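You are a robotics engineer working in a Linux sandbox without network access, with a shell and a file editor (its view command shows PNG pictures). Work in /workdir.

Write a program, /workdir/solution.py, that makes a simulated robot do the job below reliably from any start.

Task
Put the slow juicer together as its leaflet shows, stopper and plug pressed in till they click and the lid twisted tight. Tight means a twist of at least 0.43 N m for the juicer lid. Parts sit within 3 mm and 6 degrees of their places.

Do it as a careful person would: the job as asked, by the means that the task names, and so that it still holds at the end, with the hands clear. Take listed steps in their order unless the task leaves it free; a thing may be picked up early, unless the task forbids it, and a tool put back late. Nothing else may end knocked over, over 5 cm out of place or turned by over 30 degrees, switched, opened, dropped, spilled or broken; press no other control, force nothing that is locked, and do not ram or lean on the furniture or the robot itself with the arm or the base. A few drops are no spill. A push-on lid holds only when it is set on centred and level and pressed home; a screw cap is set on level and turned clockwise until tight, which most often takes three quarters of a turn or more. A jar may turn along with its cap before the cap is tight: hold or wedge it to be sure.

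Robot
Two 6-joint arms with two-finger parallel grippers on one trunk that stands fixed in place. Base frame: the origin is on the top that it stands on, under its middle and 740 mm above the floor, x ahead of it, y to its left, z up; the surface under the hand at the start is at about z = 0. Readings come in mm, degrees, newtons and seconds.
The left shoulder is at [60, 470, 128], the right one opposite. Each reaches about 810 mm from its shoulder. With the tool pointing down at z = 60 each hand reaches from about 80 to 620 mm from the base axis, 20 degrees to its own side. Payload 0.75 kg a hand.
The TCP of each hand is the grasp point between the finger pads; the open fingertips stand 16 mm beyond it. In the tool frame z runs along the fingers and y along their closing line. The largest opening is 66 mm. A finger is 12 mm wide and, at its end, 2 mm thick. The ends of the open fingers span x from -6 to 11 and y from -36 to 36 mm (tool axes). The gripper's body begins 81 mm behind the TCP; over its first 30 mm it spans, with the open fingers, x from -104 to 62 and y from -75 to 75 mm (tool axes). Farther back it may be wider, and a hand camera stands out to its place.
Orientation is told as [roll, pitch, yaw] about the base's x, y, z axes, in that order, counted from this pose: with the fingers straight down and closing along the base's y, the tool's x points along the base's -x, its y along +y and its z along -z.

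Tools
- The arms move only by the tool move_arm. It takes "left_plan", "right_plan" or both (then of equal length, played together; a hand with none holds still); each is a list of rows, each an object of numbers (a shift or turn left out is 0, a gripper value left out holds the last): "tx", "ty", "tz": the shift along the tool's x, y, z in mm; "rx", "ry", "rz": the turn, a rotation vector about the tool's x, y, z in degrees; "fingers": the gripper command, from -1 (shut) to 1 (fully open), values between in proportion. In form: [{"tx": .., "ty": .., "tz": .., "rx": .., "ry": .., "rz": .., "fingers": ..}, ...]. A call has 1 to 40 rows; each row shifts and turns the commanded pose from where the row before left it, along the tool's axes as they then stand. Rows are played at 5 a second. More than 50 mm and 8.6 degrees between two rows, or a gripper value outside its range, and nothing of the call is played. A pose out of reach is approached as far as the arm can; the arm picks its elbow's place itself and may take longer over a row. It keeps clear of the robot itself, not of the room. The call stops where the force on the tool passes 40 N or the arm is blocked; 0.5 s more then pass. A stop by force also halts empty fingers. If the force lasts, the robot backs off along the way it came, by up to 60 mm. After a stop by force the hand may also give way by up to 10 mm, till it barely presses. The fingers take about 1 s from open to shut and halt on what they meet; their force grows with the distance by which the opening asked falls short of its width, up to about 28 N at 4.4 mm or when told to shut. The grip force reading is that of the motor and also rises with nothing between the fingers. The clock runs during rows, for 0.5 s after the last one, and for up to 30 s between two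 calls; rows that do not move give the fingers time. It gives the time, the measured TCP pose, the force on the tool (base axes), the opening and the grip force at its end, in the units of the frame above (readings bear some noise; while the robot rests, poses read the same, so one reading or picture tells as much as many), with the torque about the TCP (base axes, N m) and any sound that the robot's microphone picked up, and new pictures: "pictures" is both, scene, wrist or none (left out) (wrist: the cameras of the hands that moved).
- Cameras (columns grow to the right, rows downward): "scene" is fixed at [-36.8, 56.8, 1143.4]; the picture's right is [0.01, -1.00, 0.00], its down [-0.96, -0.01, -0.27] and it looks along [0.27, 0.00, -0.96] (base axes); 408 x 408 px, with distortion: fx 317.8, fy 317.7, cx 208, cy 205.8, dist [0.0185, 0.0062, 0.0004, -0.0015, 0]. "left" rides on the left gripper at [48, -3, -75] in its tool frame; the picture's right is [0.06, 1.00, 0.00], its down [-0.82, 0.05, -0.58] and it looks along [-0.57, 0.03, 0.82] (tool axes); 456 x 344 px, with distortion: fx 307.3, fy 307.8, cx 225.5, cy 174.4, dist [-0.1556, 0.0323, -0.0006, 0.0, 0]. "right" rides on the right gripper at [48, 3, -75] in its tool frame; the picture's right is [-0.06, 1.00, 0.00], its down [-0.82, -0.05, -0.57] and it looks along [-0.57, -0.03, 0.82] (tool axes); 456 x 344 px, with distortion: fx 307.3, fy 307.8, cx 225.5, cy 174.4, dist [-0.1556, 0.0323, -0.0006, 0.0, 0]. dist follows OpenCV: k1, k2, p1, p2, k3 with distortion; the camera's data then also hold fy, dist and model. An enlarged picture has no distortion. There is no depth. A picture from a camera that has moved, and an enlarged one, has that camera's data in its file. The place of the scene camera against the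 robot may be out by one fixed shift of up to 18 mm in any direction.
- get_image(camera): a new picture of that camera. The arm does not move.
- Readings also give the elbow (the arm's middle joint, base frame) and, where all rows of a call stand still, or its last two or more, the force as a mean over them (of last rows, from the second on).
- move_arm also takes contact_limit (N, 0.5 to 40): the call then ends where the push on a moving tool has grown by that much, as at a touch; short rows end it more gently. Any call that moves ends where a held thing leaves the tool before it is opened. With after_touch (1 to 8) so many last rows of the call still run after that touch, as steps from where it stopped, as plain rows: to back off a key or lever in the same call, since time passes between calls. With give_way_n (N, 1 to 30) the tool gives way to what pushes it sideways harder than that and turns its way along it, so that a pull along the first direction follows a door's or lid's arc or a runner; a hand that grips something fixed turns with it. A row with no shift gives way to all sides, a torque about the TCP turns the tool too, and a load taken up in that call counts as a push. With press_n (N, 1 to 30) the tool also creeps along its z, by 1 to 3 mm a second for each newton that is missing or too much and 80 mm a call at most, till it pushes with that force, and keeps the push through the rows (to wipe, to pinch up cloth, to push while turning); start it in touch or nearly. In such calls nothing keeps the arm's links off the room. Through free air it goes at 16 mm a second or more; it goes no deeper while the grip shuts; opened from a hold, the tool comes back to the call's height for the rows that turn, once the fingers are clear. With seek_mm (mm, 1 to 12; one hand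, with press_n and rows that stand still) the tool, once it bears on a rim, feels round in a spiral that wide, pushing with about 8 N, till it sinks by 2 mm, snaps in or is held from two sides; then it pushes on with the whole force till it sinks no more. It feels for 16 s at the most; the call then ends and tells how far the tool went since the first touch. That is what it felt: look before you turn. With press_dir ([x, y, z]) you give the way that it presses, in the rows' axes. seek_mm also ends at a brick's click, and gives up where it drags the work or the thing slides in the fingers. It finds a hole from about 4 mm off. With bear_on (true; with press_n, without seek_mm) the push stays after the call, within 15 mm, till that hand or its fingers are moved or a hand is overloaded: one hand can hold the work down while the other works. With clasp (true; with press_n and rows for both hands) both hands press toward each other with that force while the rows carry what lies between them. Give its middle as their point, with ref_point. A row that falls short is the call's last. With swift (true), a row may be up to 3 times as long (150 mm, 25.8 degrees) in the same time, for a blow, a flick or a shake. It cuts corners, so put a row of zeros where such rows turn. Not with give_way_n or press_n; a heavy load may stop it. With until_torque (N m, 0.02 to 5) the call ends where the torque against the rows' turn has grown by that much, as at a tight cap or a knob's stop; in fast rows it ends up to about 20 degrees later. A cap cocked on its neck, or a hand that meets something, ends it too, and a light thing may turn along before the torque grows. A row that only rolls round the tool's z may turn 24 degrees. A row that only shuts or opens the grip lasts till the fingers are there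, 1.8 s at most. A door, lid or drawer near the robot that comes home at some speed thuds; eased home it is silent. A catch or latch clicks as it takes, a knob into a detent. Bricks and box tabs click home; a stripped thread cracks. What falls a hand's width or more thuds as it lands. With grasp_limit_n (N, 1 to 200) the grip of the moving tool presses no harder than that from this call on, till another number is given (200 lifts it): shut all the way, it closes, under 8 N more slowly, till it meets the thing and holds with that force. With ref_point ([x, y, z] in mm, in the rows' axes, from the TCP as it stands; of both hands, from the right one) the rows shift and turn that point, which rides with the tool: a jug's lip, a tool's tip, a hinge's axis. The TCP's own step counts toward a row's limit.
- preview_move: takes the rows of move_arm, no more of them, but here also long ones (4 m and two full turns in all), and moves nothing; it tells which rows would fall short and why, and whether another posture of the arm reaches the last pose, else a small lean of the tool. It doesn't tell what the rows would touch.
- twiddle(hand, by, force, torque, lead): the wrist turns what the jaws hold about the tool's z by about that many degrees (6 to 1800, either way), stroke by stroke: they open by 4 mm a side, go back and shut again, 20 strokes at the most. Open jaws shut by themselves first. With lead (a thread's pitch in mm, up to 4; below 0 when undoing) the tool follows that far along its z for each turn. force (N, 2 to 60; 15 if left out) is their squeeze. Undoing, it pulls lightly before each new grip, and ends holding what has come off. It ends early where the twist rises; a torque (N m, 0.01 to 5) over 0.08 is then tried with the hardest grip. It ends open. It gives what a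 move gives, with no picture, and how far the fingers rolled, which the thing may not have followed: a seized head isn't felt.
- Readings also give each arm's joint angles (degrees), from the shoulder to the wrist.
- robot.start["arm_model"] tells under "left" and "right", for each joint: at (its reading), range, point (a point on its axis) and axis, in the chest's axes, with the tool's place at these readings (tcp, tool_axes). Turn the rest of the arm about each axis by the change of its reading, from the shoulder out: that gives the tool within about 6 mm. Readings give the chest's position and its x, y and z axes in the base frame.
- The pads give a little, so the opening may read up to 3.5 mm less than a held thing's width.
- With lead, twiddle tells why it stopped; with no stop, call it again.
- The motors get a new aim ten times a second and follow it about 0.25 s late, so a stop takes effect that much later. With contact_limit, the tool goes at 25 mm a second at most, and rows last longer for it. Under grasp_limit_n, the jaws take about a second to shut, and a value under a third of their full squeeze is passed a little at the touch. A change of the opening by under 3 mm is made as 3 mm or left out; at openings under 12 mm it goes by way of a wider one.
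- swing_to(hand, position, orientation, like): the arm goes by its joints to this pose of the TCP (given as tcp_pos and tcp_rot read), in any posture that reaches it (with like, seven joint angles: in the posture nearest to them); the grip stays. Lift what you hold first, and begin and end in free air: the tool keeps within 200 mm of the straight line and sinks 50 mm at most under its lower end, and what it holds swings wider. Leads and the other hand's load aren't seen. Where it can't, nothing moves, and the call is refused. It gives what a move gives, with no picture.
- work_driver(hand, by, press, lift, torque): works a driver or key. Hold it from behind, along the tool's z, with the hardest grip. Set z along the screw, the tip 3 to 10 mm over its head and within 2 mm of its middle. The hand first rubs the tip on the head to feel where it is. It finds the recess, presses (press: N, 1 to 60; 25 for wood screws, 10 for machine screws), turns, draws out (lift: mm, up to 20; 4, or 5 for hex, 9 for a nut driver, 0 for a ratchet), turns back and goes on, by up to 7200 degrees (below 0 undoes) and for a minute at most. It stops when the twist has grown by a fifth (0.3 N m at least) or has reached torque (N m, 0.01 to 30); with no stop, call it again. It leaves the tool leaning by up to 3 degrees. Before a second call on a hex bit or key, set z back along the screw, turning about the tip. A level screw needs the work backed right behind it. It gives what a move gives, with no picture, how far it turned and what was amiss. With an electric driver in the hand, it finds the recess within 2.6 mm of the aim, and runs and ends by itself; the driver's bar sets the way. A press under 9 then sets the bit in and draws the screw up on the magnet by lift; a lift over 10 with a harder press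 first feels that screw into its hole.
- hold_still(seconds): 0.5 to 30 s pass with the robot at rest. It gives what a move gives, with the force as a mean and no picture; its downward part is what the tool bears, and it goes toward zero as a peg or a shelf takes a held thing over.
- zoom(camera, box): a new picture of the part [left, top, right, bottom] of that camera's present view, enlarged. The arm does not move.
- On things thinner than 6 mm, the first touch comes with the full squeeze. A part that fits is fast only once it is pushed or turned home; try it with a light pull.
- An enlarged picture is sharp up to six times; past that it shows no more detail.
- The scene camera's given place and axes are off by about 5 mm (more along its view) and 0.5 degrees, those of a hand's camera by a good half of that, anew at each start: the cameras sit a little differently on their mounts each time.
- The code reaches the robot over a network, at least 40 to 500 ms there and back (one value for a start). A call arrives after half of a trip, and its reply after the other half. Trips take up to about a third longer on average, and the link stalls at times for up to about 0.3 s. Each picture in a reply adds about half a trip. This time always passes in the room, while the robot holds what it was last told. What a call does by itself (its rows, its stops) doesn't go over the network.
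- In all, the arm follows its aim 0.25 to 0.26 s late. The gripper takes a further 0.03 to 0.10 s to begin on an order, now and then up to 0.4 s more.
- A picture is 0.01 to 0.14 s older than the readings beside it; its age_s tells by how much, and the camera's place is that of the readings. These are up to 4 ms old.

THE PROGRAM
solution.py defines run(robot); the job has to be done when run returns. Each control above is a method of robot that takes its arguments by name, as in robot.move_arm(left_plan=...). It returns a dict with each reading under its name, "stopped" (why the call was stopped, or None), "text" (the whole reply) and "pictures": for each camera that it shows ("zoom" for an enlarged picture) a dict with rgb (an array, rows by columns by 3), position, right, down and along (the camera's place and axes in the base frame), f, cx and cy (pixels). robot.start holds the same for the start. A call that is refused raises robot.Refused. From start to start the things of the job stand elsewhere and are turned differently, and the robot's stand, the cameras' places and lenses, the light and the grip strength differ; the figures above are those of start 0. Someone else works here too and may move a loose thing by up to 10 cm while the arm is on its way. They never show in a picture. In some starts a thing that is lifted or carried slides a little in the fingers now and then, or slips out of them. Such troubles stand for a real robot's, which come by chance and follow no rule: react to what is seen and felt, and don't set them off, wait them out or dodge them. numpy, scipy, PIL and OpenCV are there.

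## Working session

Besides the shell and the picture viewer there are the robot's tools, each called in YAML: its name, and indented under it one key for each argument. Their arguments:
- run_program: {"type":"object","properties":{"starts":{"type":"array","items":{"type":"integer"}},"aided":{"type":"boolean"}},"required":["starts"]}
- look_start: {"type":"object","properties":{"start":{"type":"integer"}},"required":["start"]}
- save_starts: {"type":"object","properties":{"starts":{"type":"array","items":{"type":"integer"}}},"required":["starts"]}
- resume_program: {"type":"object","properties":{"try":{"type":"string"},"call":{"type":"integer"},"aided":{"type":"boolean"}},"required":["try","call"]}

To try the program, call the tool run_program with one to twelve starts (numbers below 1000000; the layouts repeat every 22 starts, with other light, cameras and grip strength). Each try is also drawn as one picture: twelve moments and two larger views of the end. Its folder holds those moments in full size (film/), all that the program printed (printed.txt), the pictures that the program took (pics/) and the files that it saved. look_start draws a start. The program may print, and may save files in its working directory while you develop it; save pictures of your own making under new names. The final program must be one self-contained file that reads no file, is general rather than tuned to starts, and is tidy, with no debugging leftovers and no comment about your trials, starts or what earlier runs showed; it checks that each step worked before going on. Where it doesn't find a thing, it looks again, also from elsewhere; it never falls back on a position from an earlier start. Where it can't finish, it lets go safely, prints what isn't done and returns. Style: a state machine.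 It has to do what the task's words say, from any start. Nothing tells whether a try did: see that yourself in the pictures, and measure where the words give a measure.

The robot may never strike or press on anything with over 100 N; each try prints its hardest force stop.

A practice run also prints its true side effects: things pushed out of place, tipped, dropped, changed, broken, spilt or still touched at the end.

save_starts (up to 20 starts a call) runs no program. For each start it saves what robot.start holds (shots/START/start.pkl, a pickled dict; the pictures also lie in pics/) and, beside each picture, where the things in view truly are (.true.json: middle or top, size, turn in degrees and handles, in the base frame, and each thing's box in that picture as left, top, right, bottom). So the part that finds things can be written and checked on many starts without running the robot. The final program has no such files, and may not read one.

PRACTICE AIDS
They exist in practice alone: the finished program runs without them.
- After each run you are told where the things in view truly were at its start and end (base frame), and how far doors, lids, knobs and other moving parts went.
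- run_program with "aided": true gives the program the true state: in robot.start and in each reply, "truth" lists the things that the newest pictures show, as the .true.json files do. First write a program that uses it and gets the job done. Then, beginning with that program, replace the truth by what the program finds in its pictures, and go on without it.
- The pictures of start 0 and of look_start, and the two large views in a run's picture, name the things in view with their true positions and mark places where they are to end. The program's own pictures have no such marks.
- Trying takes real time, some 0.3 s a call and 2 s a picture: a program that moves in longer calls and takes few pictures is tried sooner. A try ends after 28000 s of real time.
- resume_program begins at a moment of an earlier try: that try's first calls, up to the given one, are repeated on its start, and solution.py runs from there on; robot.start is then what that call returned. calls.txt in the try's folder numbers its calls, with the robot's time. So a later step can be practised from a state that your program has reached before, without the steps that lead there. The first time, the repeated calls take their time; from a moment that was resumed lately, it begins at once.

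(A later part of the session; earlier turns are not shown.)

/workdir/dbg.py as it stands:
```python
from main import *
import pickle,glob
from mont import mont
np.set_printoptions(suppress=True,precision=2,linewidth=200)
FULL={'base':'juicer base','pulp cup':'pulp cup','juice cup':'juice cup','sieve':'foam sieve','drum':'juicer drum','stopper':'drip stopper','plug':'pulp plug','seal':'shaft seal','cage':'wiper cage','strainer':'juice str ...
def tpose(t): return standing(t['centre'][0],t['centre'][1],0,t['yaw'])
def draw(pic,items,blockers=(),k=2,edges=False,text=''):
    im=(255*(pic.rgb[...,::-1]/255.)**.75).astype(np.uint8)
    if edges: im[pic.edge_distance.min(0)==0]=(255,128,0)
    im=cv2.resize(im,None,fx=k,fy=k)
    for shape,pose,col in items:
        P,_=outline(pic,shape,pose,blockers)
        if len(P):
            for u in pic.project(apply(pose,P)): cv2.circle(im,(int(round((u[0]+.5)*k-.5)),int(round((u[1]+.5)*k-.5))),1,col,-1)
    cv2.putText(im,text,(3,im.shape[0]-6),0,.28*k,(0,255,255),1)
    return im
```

```bash
cd /workdir; cat src/e_room.py src/f_parts.py
```

```text
# ---------------------------------------------------------------- room

def box_points(low, high, spacing=20):
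    axes = [np.linspace(a, b, 2 + int((b - a) / spacing)) for a, b in zip(low, high)]
    return np.stack(np.meshgrid(*axes), -1).reshape(-1, 3)


HAND_BODY = np.concatenate([box_points((-36, -83, -106), (36, 83, -66), 25), box_points((42, -26, -98), (70, 26, -66)),
                            box_points((-110, -28, -141), (-40, 28, -79), 25)])
FINGER = np.array([(2.5 + side * (6 + 0.3 * depth), thick, 16 - depth) for side in (-1, 0, 1) for depth, thick in
                   ((0, 2), (8, 5), (16, 8), (24, 13), (31, 17), (43, 22), (56, 26), (70, 26))])


def hand_points(opening):
    finger = FINGER + (0, opening / 2, 0)
    return np.concatenate([finger, finger * (1, -1, 1), HAND_BODY])


class Room:
    """What stands where, and how near the arms come to it."""

    def __init__(self):
        self.poses, self.seated = {}, set()
        self.leaflet = standing(634, -70)

    def seat(self, part):
        return self.poses[part.parent] @ shift(part.x, 0, part.z)

    def place_base(self, pose):
        """Puts the base here, with all that is seated on it."""
        change = pose @ inverse(self.poses.get("base", pose))
        self.poses.update({name: change @ self.poses[name] for name in self.seated}, base=pose)

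    def blockers(self, but=None):
        return [(SHAPES[name], pose) for name, pose in self.poses.items() if name != but]

    def gaps(self, points, but=None, table=True):
        """How far each point is from the table, the robot's own stands, the leaflet and the parts."""
        sheet = apply(inverse(self.leaflet), points)
        slope = (0.44 * (sheet[:, 2] - 12) - 0.9 * (sheet[:, 0] + 97))
        stands = np.c_[points[:, 0] - 60, np.abs(points[:, 1]) - 470, points[:, 2]]
        gaps = np.minimum.reduce([
            points[:, 2] + (6 if table else 1000),
            np.maximum(box_gap(sheet, (-97, -200, 0), (100, 200, 270)), slope),
            cylinder_gap(points, 47, 0, 85), box_gap(points, (-300, -32, 0), (22, 32, 900)),
            cylinder_gap(stands, 100, 0, 15), cylinder_gap(stands, 68, 0, 150),
            box_gap(points, (150, 440, 0), (900, 1200, 40)), box_gap(points, (0, -1200, 0), (900, -600, 60))])
        for name, pose in self.poses.items():
            shape = SHAPES[name]
            near = norm(points - pose[:3, 3]) < shape.bound + shape.height / 2 + 70
            if name != but and near.any():
                gaps[near] = np.minimum(gaps[near], shape.gap(apply(inverse(pose), points[near]), name in self.seated))
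        return gaps

    def clearance(self, arm, path, points, but=None):
        """The least gap along a path of joint readings, of the arm's links and of points that ride with the tool."""
        spots, radii = [], []
        for joints in path:
            _, shoulder, elbow, wrist, _, _, tool = arm.frames(joints)
            spots += [apply(tool, points), np.linspace(elbow[:3, 3], wrist[:3, 3], 7),
                      apply(tool, [(0, 0, -130), (0, 0, -165)])]
            radii += [np.zeros(len(points)), np.full(9, 42.0)]
        return float((self.gaps(np.concatenate(spots), but) - np.concatenate(radii)).min())

    def route(self, arm, goal, points):
        """Up, over and down to the goal's joint readings, no higher and no more roundabout than it takes."""
        pairs = sorted(itertools.product(self.risers(arm, arm.aim, points), self.risers(arm, goal, points)),
                       key=lambda pair: len(pair[0][0]) + len(pair[1][0]))
        random = np.random.default_rng(len(self.seated))
        ways = [(pair, np.zeros(6)) for pair in pairs]
        ways += [(pairs[random.integers(len(pairs))], random.normal(size=6) * (0, 10, 15, 15, 15, 50))
                 for _ in range(200)]
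        best, best_score = None, -np.inf
        for ((up, up_gap), (down, down_gap)), detour in ways:
            if best_score >= (14 if detour.any() else 28):
                break
            count = 2 + int(max(norm(arm.tool(up[-1])[:3, 3] - arm.tool(down[-1])[:3, 3]) / 24,
                                (np.abs(up[-1] - down[-1]) + 2 * np.abs(detour)).max() / 5))
            shares = np.linspace(0, 1, count + 1)
            shares = (shares + shares ** 2 * (3 - 2 * shares))[:, None] / 2
            over = list(np.clip(up[-1] + (down[-1] - up[-1]) * shares + detour * np.sin(np.pi * shares),
                                LOWEST - 2, HIGHEST + 2))
            if min(up_gap, down_gap) > best_score + 1:
                score = min(self.clearance(arm, over, points), up_gap, down_gap, 28.0)
                if score > best_score + 1 or score == 28:
                    best, best_score = up[1:] + over + down[::-1][1:], score
        if best_score < 5:
            raise Trouble(f"the {arm.side} arm has no free way")
        return best

    def risers(self, arm, joints, points):
        """Ways up from these joint readings, of growing height, each with its clearance."""
        pose, path, ways, gap = arm.tool(joints), [joints], [], np.inf
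        spare = max(0.0, 28 - self.clearance(arm, path, points))
        for rise in range(0, 280, 20):
            if rise:
                higher = arm.reach(shift(0, 0, 20) @ pose)
                path = path + [path[-1] - (0, 2.5, 0, 0, 0, 0) if higher is None else higher]
                pose = arm.tool(path[-1])
                gap = min(gap, self.clearance(arm, path[-1:], points) + spare)
            if rise in (0, 40, 80, 140, 200, 260):
                ways.append((path, gap))
        return ways


# ---------------------------------------------------------------- parts and grasps

@dataclass
class Part:
    """Where a part belongs and how the fingers take it."""

    name: str
    parent: str             # what it is seated on
    x: float                # its seat in the parent's frame
    z: float
    entry: float            # how far it is lowered from where it first meets what is there
    offset: float           # from its axis to the middle of what the fingers take
    width: float            # of what the fingers take
    tips: float             # height of the fingertips on it
    squashes: tuple = (1,)  # the shares of its width that the grip may leave it
    squeeze: float = 200
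    drop: float = 0.0       # how far above the seat it is let go
    spare: float = 16.0     # by how much the fingers open wider than what they take

    @property
    def shape(self):
        return SHAPES[self.name]

    @property
    def opening(self):
        return min(66.0, self.width + self.spare)

    def grasp(self, turn, lean, side):
        """The tool's pose in the part's frame; it leans about the closing line."""
        tips = shift(0, side * self.offset, self.tips + 6 * abs(math.sin(math.radians(lean))))
        return spin(2, turn) @ tips @ spin(1, -lean) @ TOOL_DOWN @ shift(*-FINGERTIPS)


PARTS = [
    Part("pulp cup", "base", Base.RING_X, Base.TRAY, 5, 34.3, 3, 54),
    Part("juice cup", "base", -Base.RING_X, Base.TRAY, 5, 34.3, 3, 54),
    Part("sieve", "juice cup", 0, 56, 11, 32.1, 10, 11, (0.64, 0.7, 0.76, 0.82, 0.9), drop=3),
    Part("drum", "base", 0, Base.DECK, 34, 56.1, 4, 30),
    Part("stopper", "drum", Drum.JUICE_X, 14, 9, 0, 20, 12, (0.86, 0.93, 1)),
    Part("plug", "drum", Drum.PULP_X, 14, 9, 0, 28, 12, (0.86, 0.93, 1)),
    Part("seal", "drum", 0, Drum.FLOOR, 9, 0, 24, 1.5, (0.7, 0.78, 0.86, 0.94), 6, drop=20),
    Part("cage", "drum", 0, Drum.FLOOR, 45, 45.25, 4.5, 47.5, spare=11),
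    Part("strainer", "drum", 0, Drum.FLOOR, 55, 39.25, 4.5, 57),
    Part("auger", "drum", 0, 14, 52, 0, 13.5, 58),
    Part("lid", "drum", 0, 41, 12, 0, 43.4, 69),
    Part("hopper", "lid", 0, 79.5, 12, 45.75, 4.5, 27),
    Part("pusher", "lid", 0, 50, 65, 0, 24.6, 60),
]
BACK = shift(0, 0, -55)
LEANS = (0, 10, -10, 20, -20, 30, -30, 40, -40, 50, -50)
TURNS = np.arange(0, 360, 15.0)


@dataclass
class Move:
    """One carry of a part, to its seat or to a free spot of the table."""

    part: Part
    arm: Arm
    grasp: np.ndarray       # the tool in the part's frame
    source: np.ndarray
    target: np.ndarray
    to_seat: bool
    cost: float
    holding: bool = False

    @property
    def entry(self):
        return self.part.entry if self.to_seat and not self.touch_up else 1.0

    @property
    def touch_up(self):
        """Whether the part already stands in its seat and only has to be shifted a little."""
        return self.part.parent != "drum" and self.to_seat and norm((self.source - self.target)[:3, 3]) < 9

    @property
    def foot(self):
        """The middle of the part's underside, in the tool frame."""
        return inverse(self.grasp)[:3, 3]

    def tool(self, height=0.0):
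        """The tool's pose with the part so far above its target."""
        return shift(0, 0, height) @ self.target @ self.grasp

    def height(self):
        return -self.arm.miss(self.tool(), self.foot)[2]


def awkwardness(room, arm, part, pose, rise, limit):
    """How ill a tool pose suits the arm, with the ways up and back from it, and how little room the hand has."""
    path = []
    for stop in (pose, shift(0, 0, rise) @ pose, pose @ BACK):
        path.append(arm.reach(stop, 3))
        if path[-1] is None:
            return np.inf
    _, _, elbow, roll, pitch, twist = np.abs(path).T
    cost = ((max(0, 40 - elbow.min()) / 14) ** 2 + (max(0, 60 - elbow[0]) / 18) ** 2 + (roll.max() / 60) ** 2
            + (twist.max() / 200) ** 2 + (max(0, 35 - pitch.min()) / 10) ** 2)
    gap = room.clearance(arm, path, hand_points(part.opening), part.name) if cost < limit else -np.inf
    return cost + 3 * (max(0, 14 - gap) / 10) ** 2 + 8 * max(0, 1.5 - gap)


def best_turn(room, arm, part, place, grasp, rise, limit=45.0):
    """The cost and pose of the turn about the part's own axis at which a grasp suits this place best."""
    best = np.inf, place
    for turn in (0,) if part.shape.keyed else TURNS:
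        turned = place @ spin(2, turn)
        cost = awkwardness(room, arm, part, turned @ grasp, rise, min(limit, best[0]))
        if cost < min(limit, best[0]):
            best = cost, turned
    return best


def plan_move(room, arms, part, source, target, to_seat):
    """The move whose arm and grasp suit both the place where the part is and its target, or None."""
    best, limit = None, 18.0
    for lean, arm, side, turn in itertools.product(LEANS, arms, (1, -1) if part.offset else (1,),
                                                   TURNS if part.shape.keyed else (0,)):
        grasp, cost = part.grasp(turn, lean, side), (lean / 20) ** 2
        if cost >= limit:
            break
        picking, taken = best_turn(room, arm, part, source, grasp, 30, limit - cost)
        if cost + picking < limit:
            rise = part.entry + 22 if to_seat else 28
            putting, put = best_turn(room, arm, part, target, grasp, rise, limit - cost - picking)
            if cost + picking + putting < limit:
                limit = cost + picking + putting
                best = Move(part, arm, grasp, taken, put, to_seat, limit)
    return best


def free_spots(room, part, near):
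    """Places on the table with room for the part and the fingers, the nearest to a point first."""
    spots = np.array([(x, y, 0.0) for x in range(130, 580, 25) for y in range(-400, 330, 25)])
    gaps = np.min([room.gaps(spots + (0, 0, z), part.name, table=False) for z in (8, 45)], axis=0)
    spots = spots[gaps > part.shape.bound + 20]
    yaw = bearing(room.poses["base"][:, 0])
    return [standing(*spot, yaw) for spot in spots[np.argsort(norm(spots[:, :2] - near[:2]))]]


# ---------------------------------------------------------------- calibration

ERROR_SPREAD = np.array([0.6, 0.6, 0.6, 3, 3, 3, 8, 8, 4, 0.5, 0.5, 0.5, 2.5, 2.5, 2.5, 0.4, 0.4, 0.4])


def viewpoint(arm, point, turn, pitch, roll, distance):
    """The tool pose from which the hand's camera looks at a point; turn counts from the arm's own bearing."""
    heading = bearing(point - arm.shoulder[:3, 3])
    pose = spin(2, heading) @ spin(1, -pitch) @ spin(0, roll) @ spin(2, turn) @ TOOL_DOWN
    camera = pose @ arm.mount
    pose[:3, 3] = point - distance * camera[:3, 2] - camera[:3, 3]
    return pose


def adjust(arm, base, base_spread, sightings):
    """Fits the arm's errors and the base's place to sightings (joints, base in the camera, weight)."""
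    def placed(values):
        return base @ standing(values[18], values[19], 0, values[20])

    def misses(values):
        arm.calibrate(values[:18])
        out = [values / np.r_[ERROR_SPREAD, base_spread]]
        for joints, seen, weight in sightings:
            miss = weight @ unscrew(inverse(arm.camera(joints) @ seen) @ placed(values))
            out.append(miss / (1 + miss @ miss / 40) ** 0.35)
        return np.concatenate(out)

    values = least_squares(misses, np.r_[arm.errors, 0, 0, 0], x_scale=np.r_[ERROR_SPREAD, base_spread]).x
    rest = misses(values)[21:].reshape(-1, 6)
    return placed(values), norm(rest)


def sighting(joints, picture, found):
    doubt = np.linalg.inv(found.information + 1e-3 * np.eye(6)) + np.diag([0.25, 0.25, 0.25, 0.08, 0.08, 0.08]) ** 2
    return joints, inverse(picture.pose) @ found.pose, np.linalg.cholesky(np.linalg.inv(doubt)).T
```

```bash
cd /workdir; cat src/h_job.py dev.py build.sh solution.py
```

```text
# ---------------------------------------------------------------- the job

CALIBRATION_VIEWS = ((0, 0, 0, 260), (70, 15, 0, 250), (-70, 15, 0, 250), (150, 35, 0, 240), (0, 10, 25, 220),
                     (0, 10, -25, 220), (-150, 45, 10, 240), (100, 30, -20, 200), (-100, 30, 20, 200), (0, -12, 0, 190))
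BUNGS = ("stopper", "plug")
STANDING_FREE = ("pulp cup", "juice cup", "sieve")
SEARCH = [(radius * math.cos(2.4 * k), radius * math.sin(2.4 * k), (0, 2, -2, 3.5, -3.5)[k % 5])
          for k, radius in enumerate(0.75 * np.sqrt(np.arange(12)))]


class Job:
    """The state machine. Each state is a method that returns the next one; Trouble leads to recover."""

    def __init__(self, robot):
        self.robot = robot
        self.arms = [Arm(robot, "right"), Arm(robot, "left")]
        self.room = Room()
        self.move = None
        self.calibrated = False
        self.troubles = 0

    def run(self):
        state = self.survey
        while state:
            try:
                state = state()
            except (Trouble, self.robot.Refused) as trouble:
                print(f"{state.__name__}: {trouble}")
                self.troubles += 1
                state = self.recover if self.troubles < 6 else None

    # ---- ways

    def travel(self, arm, pose, opening=None):
        """Takes the hand, with what it holds, through free air to a pose."""
        goal = arm.reach(pose, -2)
        if goal is None:
            raise Trouble(f"the {arm.side} arm does not reach there")
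        if not arm.exact:
            arm.synchronise()
        points = hand_points(max(arm.opening, opening or 0))
        if self.move and self.move.holding and self.move.arm is arm:
            points = np.r_[points, apply(inverse(self.move.grasp), self.move.part.shape.points[::5])]
        arm.trim = np.zeros(6)
        arm.follow(self.room.route(arm, goal, points), opening)

    def park(self, but=None):
        """Swings the arms out to the sides, where they hide nothing and are out of each other's way."""
        for arm in self.arms:
            pose = arm.shoulder @ spin(2, 60 * arm.outward) @ shift(420, 0, 172) @ TOOL_DOWN
            if arm is not but and norm(arm.miss(pose, FINGERTIPS)) > 40:
                self.travel(arm, pose)

    def back_off(self, arm, opening):
        arm.bear_down(FINGERTIPS, 0)
        here = arm.tool()
        arm.grip(opening)
        arm.slide(here @ shift(0, 0, -25), 5)
        arm.slide(here @ BACK, 10)

    # ---- looks

    def locate(self, arm, name, guess, spread):
        """Fits a part near its guessed pose in a new picture of the hand's camera."""
        shape = SHAPES[name]
        spread = (*spread[:5], spread[5] * shape.keyed)
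        return fit([arm.look()], shape, guess, spread, blockers=self.room.blockers(name))

    def check_hold(self):
        """Finds how the part really sits in the fingers."""
        move, arm, part = self.move, self.move.arm, self.move.part
        if not 0.45 * part.width * min(part.squashes) < arm.opening < part.width + 6:
            move.holding = False
            raise Trouble(f"the fingers don't hold the {part.name}")
        picture, tool = arm.look(), arm.tool()
        for spread in ((1, 1, 2, 2.5, 2.5, 3.5), (5, 2, 6, 7, 12, 8)):
            squashes = [tool @ np.diag([1, share, 1, 1]) @ inverse(move.grasp) for share in part.squashes]
            found, guess = max(((fit([picture], part.shape, guess, spread, tool @ shift(0, 0, 12)), guess)
                                for guess in squashes), key=lambda pair: pair[0].merit)
            if found.support > 0.55:
                break
        if found.support < 0.4:
            raise Trouble(f"the {part.name} doesn't show in the fingers")
        move.grasp = move.grasp @ inverse(tool) @ guess @ np.linalg.inv(found.pose) @ tool
        return picture

    # ---- states

    def survey(self):
        self.park()
        return self.choose if self.calibrated else self.calibrate

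    def calibrate(self):
        """Each hand's camera sees the base from several sides, which tells the errors of its arm."""
        for arm, spread in zip(self.arms, ((15, 15, 1), (0.1, 0.1, 0.02))):
            self.park(but=arm)
            first, sightings = self.room.poses["base"], []
            for turn, pitch, roll, distance in CALIBRATION_VIEWS:
                base = self.room.poses["base"]
                poses = [viewpoint(arm, apply(base, (0, 0, 90)), turn, pitch + more, roll, distance)
                         for more in (0, 10, 20, 30)]
                poses = [pose for pose in poses if arm.reach(pose, 3) is not None
                         and self.room.clearance(arm, [arm.reach(pose)], hand_points(66)) > 35]
                if not poses:
                    continue
                self.travel(arm, poses[0], 66)
                picture, blockers = arm.look(), self.room.blockers("base")
                doubt = np.array([14, 14, 8, 2.5, 2.5, 3]) * (1 if len(sightings) < 3 else 0.5)
                found = fit([picture], SHAPES["base"], base, doubt, base @ shift(0, 0, 100), blockers, 5)
                found = fit([picture], SHAPES["base"], found.pose, (3, 3, 3, 1, 1, 1), blockers=blockers)
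                if found.support > 0.55:
                    sightings.append(sighting(arm.joints, picture, found))
                    self.room.place_base(adjust(arm, first, spread, sightings)[0])
            if len(sightings) < 5:
                raise Trouble(f"the {arm.side} hand's camera doesn't find the base")
        self.calibrated = True
        return self.survey

    def choose(self):
        """Plans the move of the next part: to its seat, or first to a spot from which an arm can take it there."""
        room = self.room
        part = next((part for part in PARTS if part.name not in room.seated), None)
        if part is None:
            self.park()
            return None
        source, seat = room.poses[part.name], shift(0, 0, part.drop) @ room.seat(part)
        self.move = plan_move(room, self.arms, part, source, seat, True)
        if self.move is None:
            for spot in free_spots(room, part, (source + seat)[:3, 3] / 2)[:40]:
                if plan_move(room, self.arms, part, spot, seat, True):
                    self.move = plan_move(room, self.arms, part, source, spot, False)
                    if self.move:
                        break
            else:
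                raise Trouble(f"no arm can take the {part.name}")
        return self.approach

    def approach(self):
        move, arm, part = self.move, self.move.arm, self.move.part
        self.park(but=arm)
        self.travel(arm, move.source @ move.grasp @ BACK, part.opening)
        on_table = move.source[2, 3] < 5
        spread = (5, 5, 1.5, 0.5, 0.5, 3) if on_table else (2.5, 2.5, 2, 3, 3, 2)
        found = self.locate(arm, part.name, move.source, spread)
        if found.support < 0.5:
            raise Trouble(f"the {part.name} is not where it was")
        move.source = self.room.poses[part.name] = levelled(found.pose) if on_table else found.pose
        return self.accept if move.touch_up and self.sits_well(part) else self.grasp

    def grasp(self):
        move, arm, part = self.move, self.move.arm, self.move.part
        pose, clear = move.source @ move.grasp, part.shape.height - part.tips + 4
        arm.slide(shift(0, 0, clear + 14) @ pose)
        if arm.come_down(pose, FINGERTIPS, clear, 1.5, 5) > 4:
            raise Trouble(f"the fingers meet something above the {part.name}")
        arm.settle(pose, FINGERTIPS, 1.2)
        arm.grip(0, part.squeeze)
        move.grasp, move.holding = inverse(move.source) @ arm.tool(), True
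        del self.room.poses[part.name]
        arm.rise(10 if move.touch_up else 30)
        return self.carry

    def carry(self):
        move, arm, part = self.move, self.move.arm, self.move.part
        self.check_hold()
        if not move.touch_up:
            hover = move.entry + (40 if part.name in BUNGS else 22)
            cost, move.target = best_turn(self.room, arm, part, move.target, move.grasp, hover)
            if cost == np.inf:
                raise Trouble(f"the {part.name} can't be put there as it is held")
            self.travel(arm, move.tool(hover))
            picture = self.check_hold()
            if move.to_seat and part.name in BUNGS:
                self.follow_drum(picture, [(part.shape, arm.tool() @ inverse(move.grasp))])
                move.target[:2, 3] = self.room.seat(part)[:2, 3]
                arm.slide(move.tool(move.entry + 18))
        arm.sounds = ""
        return self.lower

    def follow_drum(self, picture, blockers):
        """The drum has some play on the base; its black spouts tell where it stands now."""
        found = fit([picture], SPOUTS, self.room.poses["drum"], (0.8, 0.8, 0.2, 0.1, 0.1, 1.2),
                    blockers=self.room.blockers("drum") + blockers)
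        if found.support > 0.4 and found.seen > 0.15:
            self.room.poses["drum"] = found.pose

    def lower(self):
        """Lowers the part gently; where it comes to rest on an edge, lifts it and tries a little to the side."""
        move, arm, part = self.move, self.move.arm, self.move.part
        height = move.entry
        for x, y, turn in SEARCH:
            place = shift(x, y) @ move.target @ spin(2, turn * part.shape.keyed)
            height = arm.come_down(place @ move.grasp, move.foot, height + 3, 0.4)
            if part.name == "auger" and 3 < height < 30:
                height = self.turn_in()
            if height < 3:
                return self.release
            arm.rise(16)
        raise Trouble(f"the {part.name} stays {height:.0f} mm above its place")

    def turn_in(self):
        """Turns the auger to and fro under a light push till its socket takes the six-sided shaft."""
        move, arm = self.move, self.move.arm
        start = move.height()
        for turn in [6] * 6 + [-6] * 12:
            move.target = move.target @ spin(2, turn)
            arm.bear_down(move.foot, 6, turn)
            if move.height() < start - 2.5:
                arm.bear_down(move.foot, 0)
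                return arm.sink(move.tool(), move.foot)
        return move.height()

    def release(self):
        move, arm, part = self.move, self.move.arm, self.move.part
        if move.to_seat and part.name in BUNGS:
            self.push_till_click(move.foot, 24)
        self.back_off(arm, part.opening)
        move.holding = False
        self.room.poses[part.name] = shift(0, 0, -part.drop * move.to_seat) @ move.target
        if not move.to_seat:
            return self.choose
        fasten = {"stopper": self.click, "plug": self.click, "seal": self.push_seal, "lid": self.tighten}
        return fasten.get(part.name, self.verify)

    def push_till_click(self, point, most):
        arm = self.move.arm
        for force in range(8, most + 1, 4):
            if "snap" in arm.sounds:
                break
            arm.bear_down(point, force)

    def click(self):
        """Presses a bung that hasn't clicked yet home with the shut fingertips."""
        move, arm = self.move, self.move.arm
        if "snap" not in arm.sounds:
            pose = move.tool()
            corner = FINGERTIPS + (np.clip(-60 * pose[2, 0], -5, 5), 0, 0)
            pose = shift(*apply(move.target, (0, 0, move.part.shape.height - 2)) - apply(pose, corner)) @ pose
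            arm.slide(shift(0, 0, 24) @ pose, opening=0)
            arm.come_down(pose, corner, 9, 0.8)
            self.push_till_click(corner, 36)
            self.back_off(arm, 0)
        return self.verify

    def over_shaft(self, height):
        """The right arm takes over, upright over the shaft; returns its pose with the fingertips at this height."""
        arm = self.move.arm = self.arms[0]
        self.park(but=arm)
        base = self.room.poses["base"][:3, 3]
        return standing(*base + UP * (height + FINGERTIPS[2]), bearing(base - arm.shoulder[:3, 3])) @ TOOL_DOWN

    def push_seal(self):
        """The fingertips straddle the shaft and push the seal down to the drum's floor."""
        top = Base.DECK + Drum.FLOOR + SHAPES["seal"].height
        pose, arm = self.over_shaft(top - 2) @ shift(-FINGERTIPS[0]), self.move.arm
        self.travel(arm, shift(0, 0, 45) @ pose, 16)
        arm.come_down(pose, FINGERTIPS, 29, 0.5)
        for force in (10, 14, 18, 22):
            if arm.sink(pose, FINGERTIPS, force=force) < 3.5:
                break
        arm.bear_down(FINGERTIPS, 14)
        self.back_off(arm, 30)
        return self.verify

    def tighten(self):
        pose, arm = self.over_shaft(self.room.poses["lid"][2, 3] + 54), self.move.arm
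        self.travel(arm, shift(0, 0, 60) @ pose, 66)
        arm.come_down(pose, (0, 0, 16), 43, 1.0, 7)
        arm.settle(pose, (0, 0, 16))
        for torque in (0.3, 0.5, 0.6):
            arm.note(self.robot.twiddle(hand=arm.side, by=500, force=28, torque=torque, lead=3))
        arm.synchronise()
        self.back_off(arm, 66)
        return self.verify

    def sits_well(self, part):
        off = inverse(self.room.seat(part)) @ self.room.poses[part.name]
        return norm(off[:2, 3]) < (2.3 if part.name == "sieve" else 1.6) and abs(off[2, 3]) < 2.2 and tilt(off) < 3

    def verify(self):
        move, part = self.move, self.move.part
        found = self.locate(move.arm, part.name, self.room.poses[part.name], (2, 2, 2.5, 1.5, 1.5, 1.5))
        if part.name in STANDING_FREE:
            self.room.poses[part.name] = found.pose
            if not self.sits_well(part):
                return self.choose
        return self.accept

    def accept(self):
        room, part = self.room, self.move.part
        seat = room.seat(part)
        if part.name in STANDING_FREE:
            seat[:2, 3] = room.poses[part.name][:2, 3]
        room.poses[part.name] = seat
        room.seated.add(part.name)
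        if part.name in ("plug", "pusher"):
            room.seated -= {"sieve"}
        return self.choose

    def recover(self):
        move = self.move
        if move and move.holding:
            move.arm.synchronise()
            move.arm.rise(float(np.clip(move.entry + 22 - move.height(), 10, 90)))
            return self.carry
        return self.survey


def run(robot):
    Job(robot).run()
import main, os, time, sys
from dbg import *
SHORT={v:k for k,v in FULL.items()}
def r1(v): return '['+' '.join('%.1f'%x for x in np.ravel(v))+']'
LOG=[]
def say(*a):
    LOG.append(' '.join(str(x) for x in a)); open('log.txt','a').write(LOG[-1]+'\n')
class Spy:
    def __init__(s,r): s._r=r; s.start=r.start; s.Refused=r.Refused; s.n=0; s.truth={}; s.job=None; s.t=0; s.take(r.start)
    def take(s,r):
        for t in r.get('truth') or []:
            n=SHORT.get(t['name'],t['name']); o=s.truth.get(n); m=s.job and s.job.move
            if n in FULL and o and (norm(np.array(t['centre'])-o['ref'])>1.8) and not (m and m.part.name==n and m.holding): say('    [%d] MOVED'%s.n,n,r1(o['ref']),r1(t['centre']),t['tilt']); o=None
            t['ref']=t['centre'] if o is None or (m and m.part.name==n and m.holding) else o['ref']; s.truth[n]=t
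    def __getattr__(s,name):
        def f(**k):
            r=getattr(s._r,name)(**k); s.n+=1; s.take(r); s.t=r.get('time_s',s.t)
            if r.get('heard') or r.get('stopped'): say('    [%d]'%s.n,r.get('heard'),r.get('stopped'))
            if name=='twiddle' or 'seek_mm' in k: say('    [%d]'%s.n,name,[l for l in r['text'].split('\n') if not l.startswith(('time_s','left_','right_','chest','truth'))],r.get('right_wrist_torque'))
            return r
        return f
def tr(spy,n):
    t=spy.truth.get(n); return t and 'T%s z%.0f tilt %s yaw %.0f'%(r1(t['centre'][:2]),t['foot_top_z'][0],t['tilt'],t['yaw'])
class Dev(Job):
    cheat=True; cache=True; k=0
    def save(s,tag,pic,items,text=''):
        s.k+=1; cv2.imwrite(f'd{s.k:03d}_{tag.replace(" ","")}.jpg',draw(pic,items,text=text),[1,80])
    def survey(s):
        if not s.cheat: return Job.survey(s)
        s.park(); s.robot.get_image(camera='scene')
        for n in FULL:
            t=s.robot.truth.get(n)
            if t is None: say('not in truth',n); continue
            if n not in s.room.seated and not (n=='base' and s.calibrated):
                s.room.poses[n]=standing(*t['centre'][:2],t['foot_top_z'][0],t['yaw'])
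                if n in s.presume and t['foot_top_z'][0]>8: s.room.seated.add(n)
        if 'juicer leaflet' in s.robot.truth: s.room.leaflet=standing(*s.robot.truth['juicer leaflet']['centre'][:2])
        s.presume=()
        return s.choose if s.calibrated else s.calibrate
    presume=[p.name for p in PARTS]
    def calibrate(s):
        st=s.robot.start; key='/workdir/tmp/cal2_%s.pkl'%'_'.join('%.0f'%v for v in st['pictures']['scene']['position'])
        if s.cache and os.path.exists(key):
            c=pickle.load(open(key,'rb'))
            for a,e in zip(s.arms,c['errors']): a.calibrate(e)
            if s.cheat and st['time_s']>5:
                off=c['base'][:3,3]-c['true']
                for n in s.room.poses: s.room.poses[n]=shift(*off)@s.room.poses[n]
                s.room.poses['base'][:3,:3]=c['base'][:3,:3]
            else: s.room.place_base(c['base'])
            s.calibrated=True; s.off=c['base'][:3,3]-c['true']; return s.choose if s.cheat else s.survey
        t=s.room.poses['base'][:3,3].copy(); nxt=Job.calibrate(s)
        if 'base' in s.robot.truth: t=np.r_[s.robot.truth['base']['centre'][:2],0]
        s.off=s.room.poses['base'][:3,3]-t; say(' off',r1(s.off),*[r1(a.errors) for a in s.arms])
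        pickle.dump(dict(errors=[a.errors for a in s.arms],base=s.room.poses['base'],true=t),open(key,'wb')); return nxt
    def shifted(s):
        pass
PU=[]
def PUSH(arm):
    t='P '+' '.join('%.0f'%v for v in PU); PU.clear(); return t
def install(job,spy):
    import functools
    fit0=main.fit; job.fits=[]
    def fit1(pics,shape,guess,spread,frame=None,blockers=(),tries=3):
        f=fit0(pics,shape,guess,spread,frame,blockers,tries); job.fits.append((pics[0],shape,guess,f)); return f
    main.fit=fit1
    def wrap_(obj,name,after):
        f=getattr(obj,name)
        @functools.wraps(f)
        def g(*a,**k):
            job.fits.clear() if name in('locate','check_hold') else 0
            b=job.move and job.move.grasp.copy()
            try: r=f(*a,**k)
            except Exception as e:
                if name=='check_hold' and job.fits: after(None,a,k,b)
                raise
            after(r,a,k,b); return r
        setattr(obj,name,g)
    def a_locate(r,a,k,b):
        pic=job.fits[-1][0]; job.save(a[1]+'_look',pic,[(SHAPES[a[1]],r.pose,(0,255,0))],'%.2f'%r.support)
        say('  look',a[1],'sup %.2f seen %.2f'%(r.support,r.seen),r1(r.pose[:3,3]-a[2][:3,3]),'tilt %.1f'%tilt(r.pose),tr(spy,a[1])); keep('look',a[1],pic,r.pose)
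    def a_hold(r,a,k,b):
        m=job.move; pic,shape,guess,f=max(job.fits[-len(m.part.squashes):],key=lambda t:t[3].merit); job.save(m.part.name+'_hold',pic,[(shape,f.pose,(0,255,0))],'%.2f'%f.support)
        P=m.arm.tool()@inverse(m.grasp)
        say('  hold sup %.2f seen %.2f k %.2f n %d'%(f.support,f.seen,np.linalg.det(guess),len(job.fits)),r1(unscrew(shift(0,0,-12)@inverse(m.grasp)@b@shift(0,0,12))),'open',m.arm.opening,'tilt %.1f'%tilt(P),'at',r1(P[:3,3]-job.off),tr(spy,m.part.name))
        keep('hold',m.part.name,pic,f.pose)
    def keep(kind,name,pic,pose):
        pickle.dump(dict(kind=kind,name=name,rgb=pic.rgb,cam=pic.pose,focal=pic.focal,centre=pic.centre,lens=pic.lens,fingers=(pic.blockers[0][0].half*2,pic.blockers[0][1]),pose=pose,poses=dict(job.room.poses),seated=set(job.room.seated),truth=dict(spy.truth),off=job.off),open('p%03d.pkl'%job.k,'wb'))
    def a_drum(r,a,k,b):
        pic,shape,G,g=job.fits[-1]; job.save('spouts',pic,[(shape,g.pose,(0,255,0))],'%.2f'%g.support); m=job.move; B=job.room.poses['base']
        say('     spouts sup %.2f seen %.2f'%(g.support,g.seen),r1((g.pose-B)[:2,3]),'yaw %.1f'%(bearing(g.pose[:,0])-bearing(B[:,0])),tr(spy,'drum'))
    wrap_(job,'follow_drum',a_drum)
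    wrap_(job,'locate',a_locate); wrap_(job,'check_hold',a_hold)
    for arm in job.arms:
        def a_motion(name,arm=arm):
            def after(r,a,k,b):
                m=job.move
                if name=='bear_down' and a[1]==0 or name=='sink' and sys._getframe(2).f_code.co_name=='come_down': return
                if m and m.holding: say('   [%d]'%spy.n,name,a[1:] if name=='bear_down' else '','%.1f'%(r or 0),'foot',r1(-arm.miss(m.tool(),m.foot)),'tilt %.1f'%tilt(arm.tool()@inverse(m.grasp)),r1(arm.reply[arm.side+'_force']),arm.opening,PUSH(arm))
                elif name=='bear_down': say('   [%d]'%spy.n,name,a[1:],'%.1f'%r,'tips',r1(apply(arm.tool(),FINGERTIPS)-m.target[:3,3]),r1(arm.reply[arm.side+'_force']))
                else: say('   [%d]'%spy.n,name,r1(-arm.miss(a[0],a[1])),PUSH(arm))
            return after
        for name in('come_down','bear_down','sink'): wrap_(arm,name,a_motion(name))
        def pushing(point,arm=arm,f=arm.pushing):
            v=f(point); PU.append(v); return v
        arm.pushing=pushing
    def state(name):
        f=getattr(job,name)
        @functools.wraps(f)
        def g():
            m=job.move
            if name=='approach': say('==',m.part.name,m.arm.side,'lean %.0f cost %.1f'%(180-tilt(m.grasp),m.cost),'' if m.to_seat else 'RELAY '+r1(m.target[:2,3]),'call',spy.n,'t %.0f real %.0f'%(spy.t,time.time()-T0))
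            elif name not in('choose','grasp','carry','lower','release','verify'): say(' >',name,'call',spy.n)
            try: return f()
            except Exception as e: say(' TROUBLE',name,e); raise
        setattr(job,name,g)
    for name in STATES:
        if hasattr(job,name): state(name)
STATES='survey calibrate choose approach grasp carry lower release click tighten verify recover push_seal inspect search finish'.split()
def run(robot,**opt):
    global T0; T0=time.time()
    spy=Spy(robot); job=spy.job=Dev(spy); job.off=np.zeros(3); job.__dict__.update(opt); install(job,spy)
    try: job.run()
    finally:
        spy.get_image(camera='scene'); say('END t %.0f real %.0f calls %d'%(spy.t,time.time()-T0,spy.n))
        for n in FULL: say('  ',n,tr(spy,n))
#!/bin/bash
cd /workdir; cat src/*.py > main.py
import sys; sys.path.insert(0,'/workdir')
from dev import run
```

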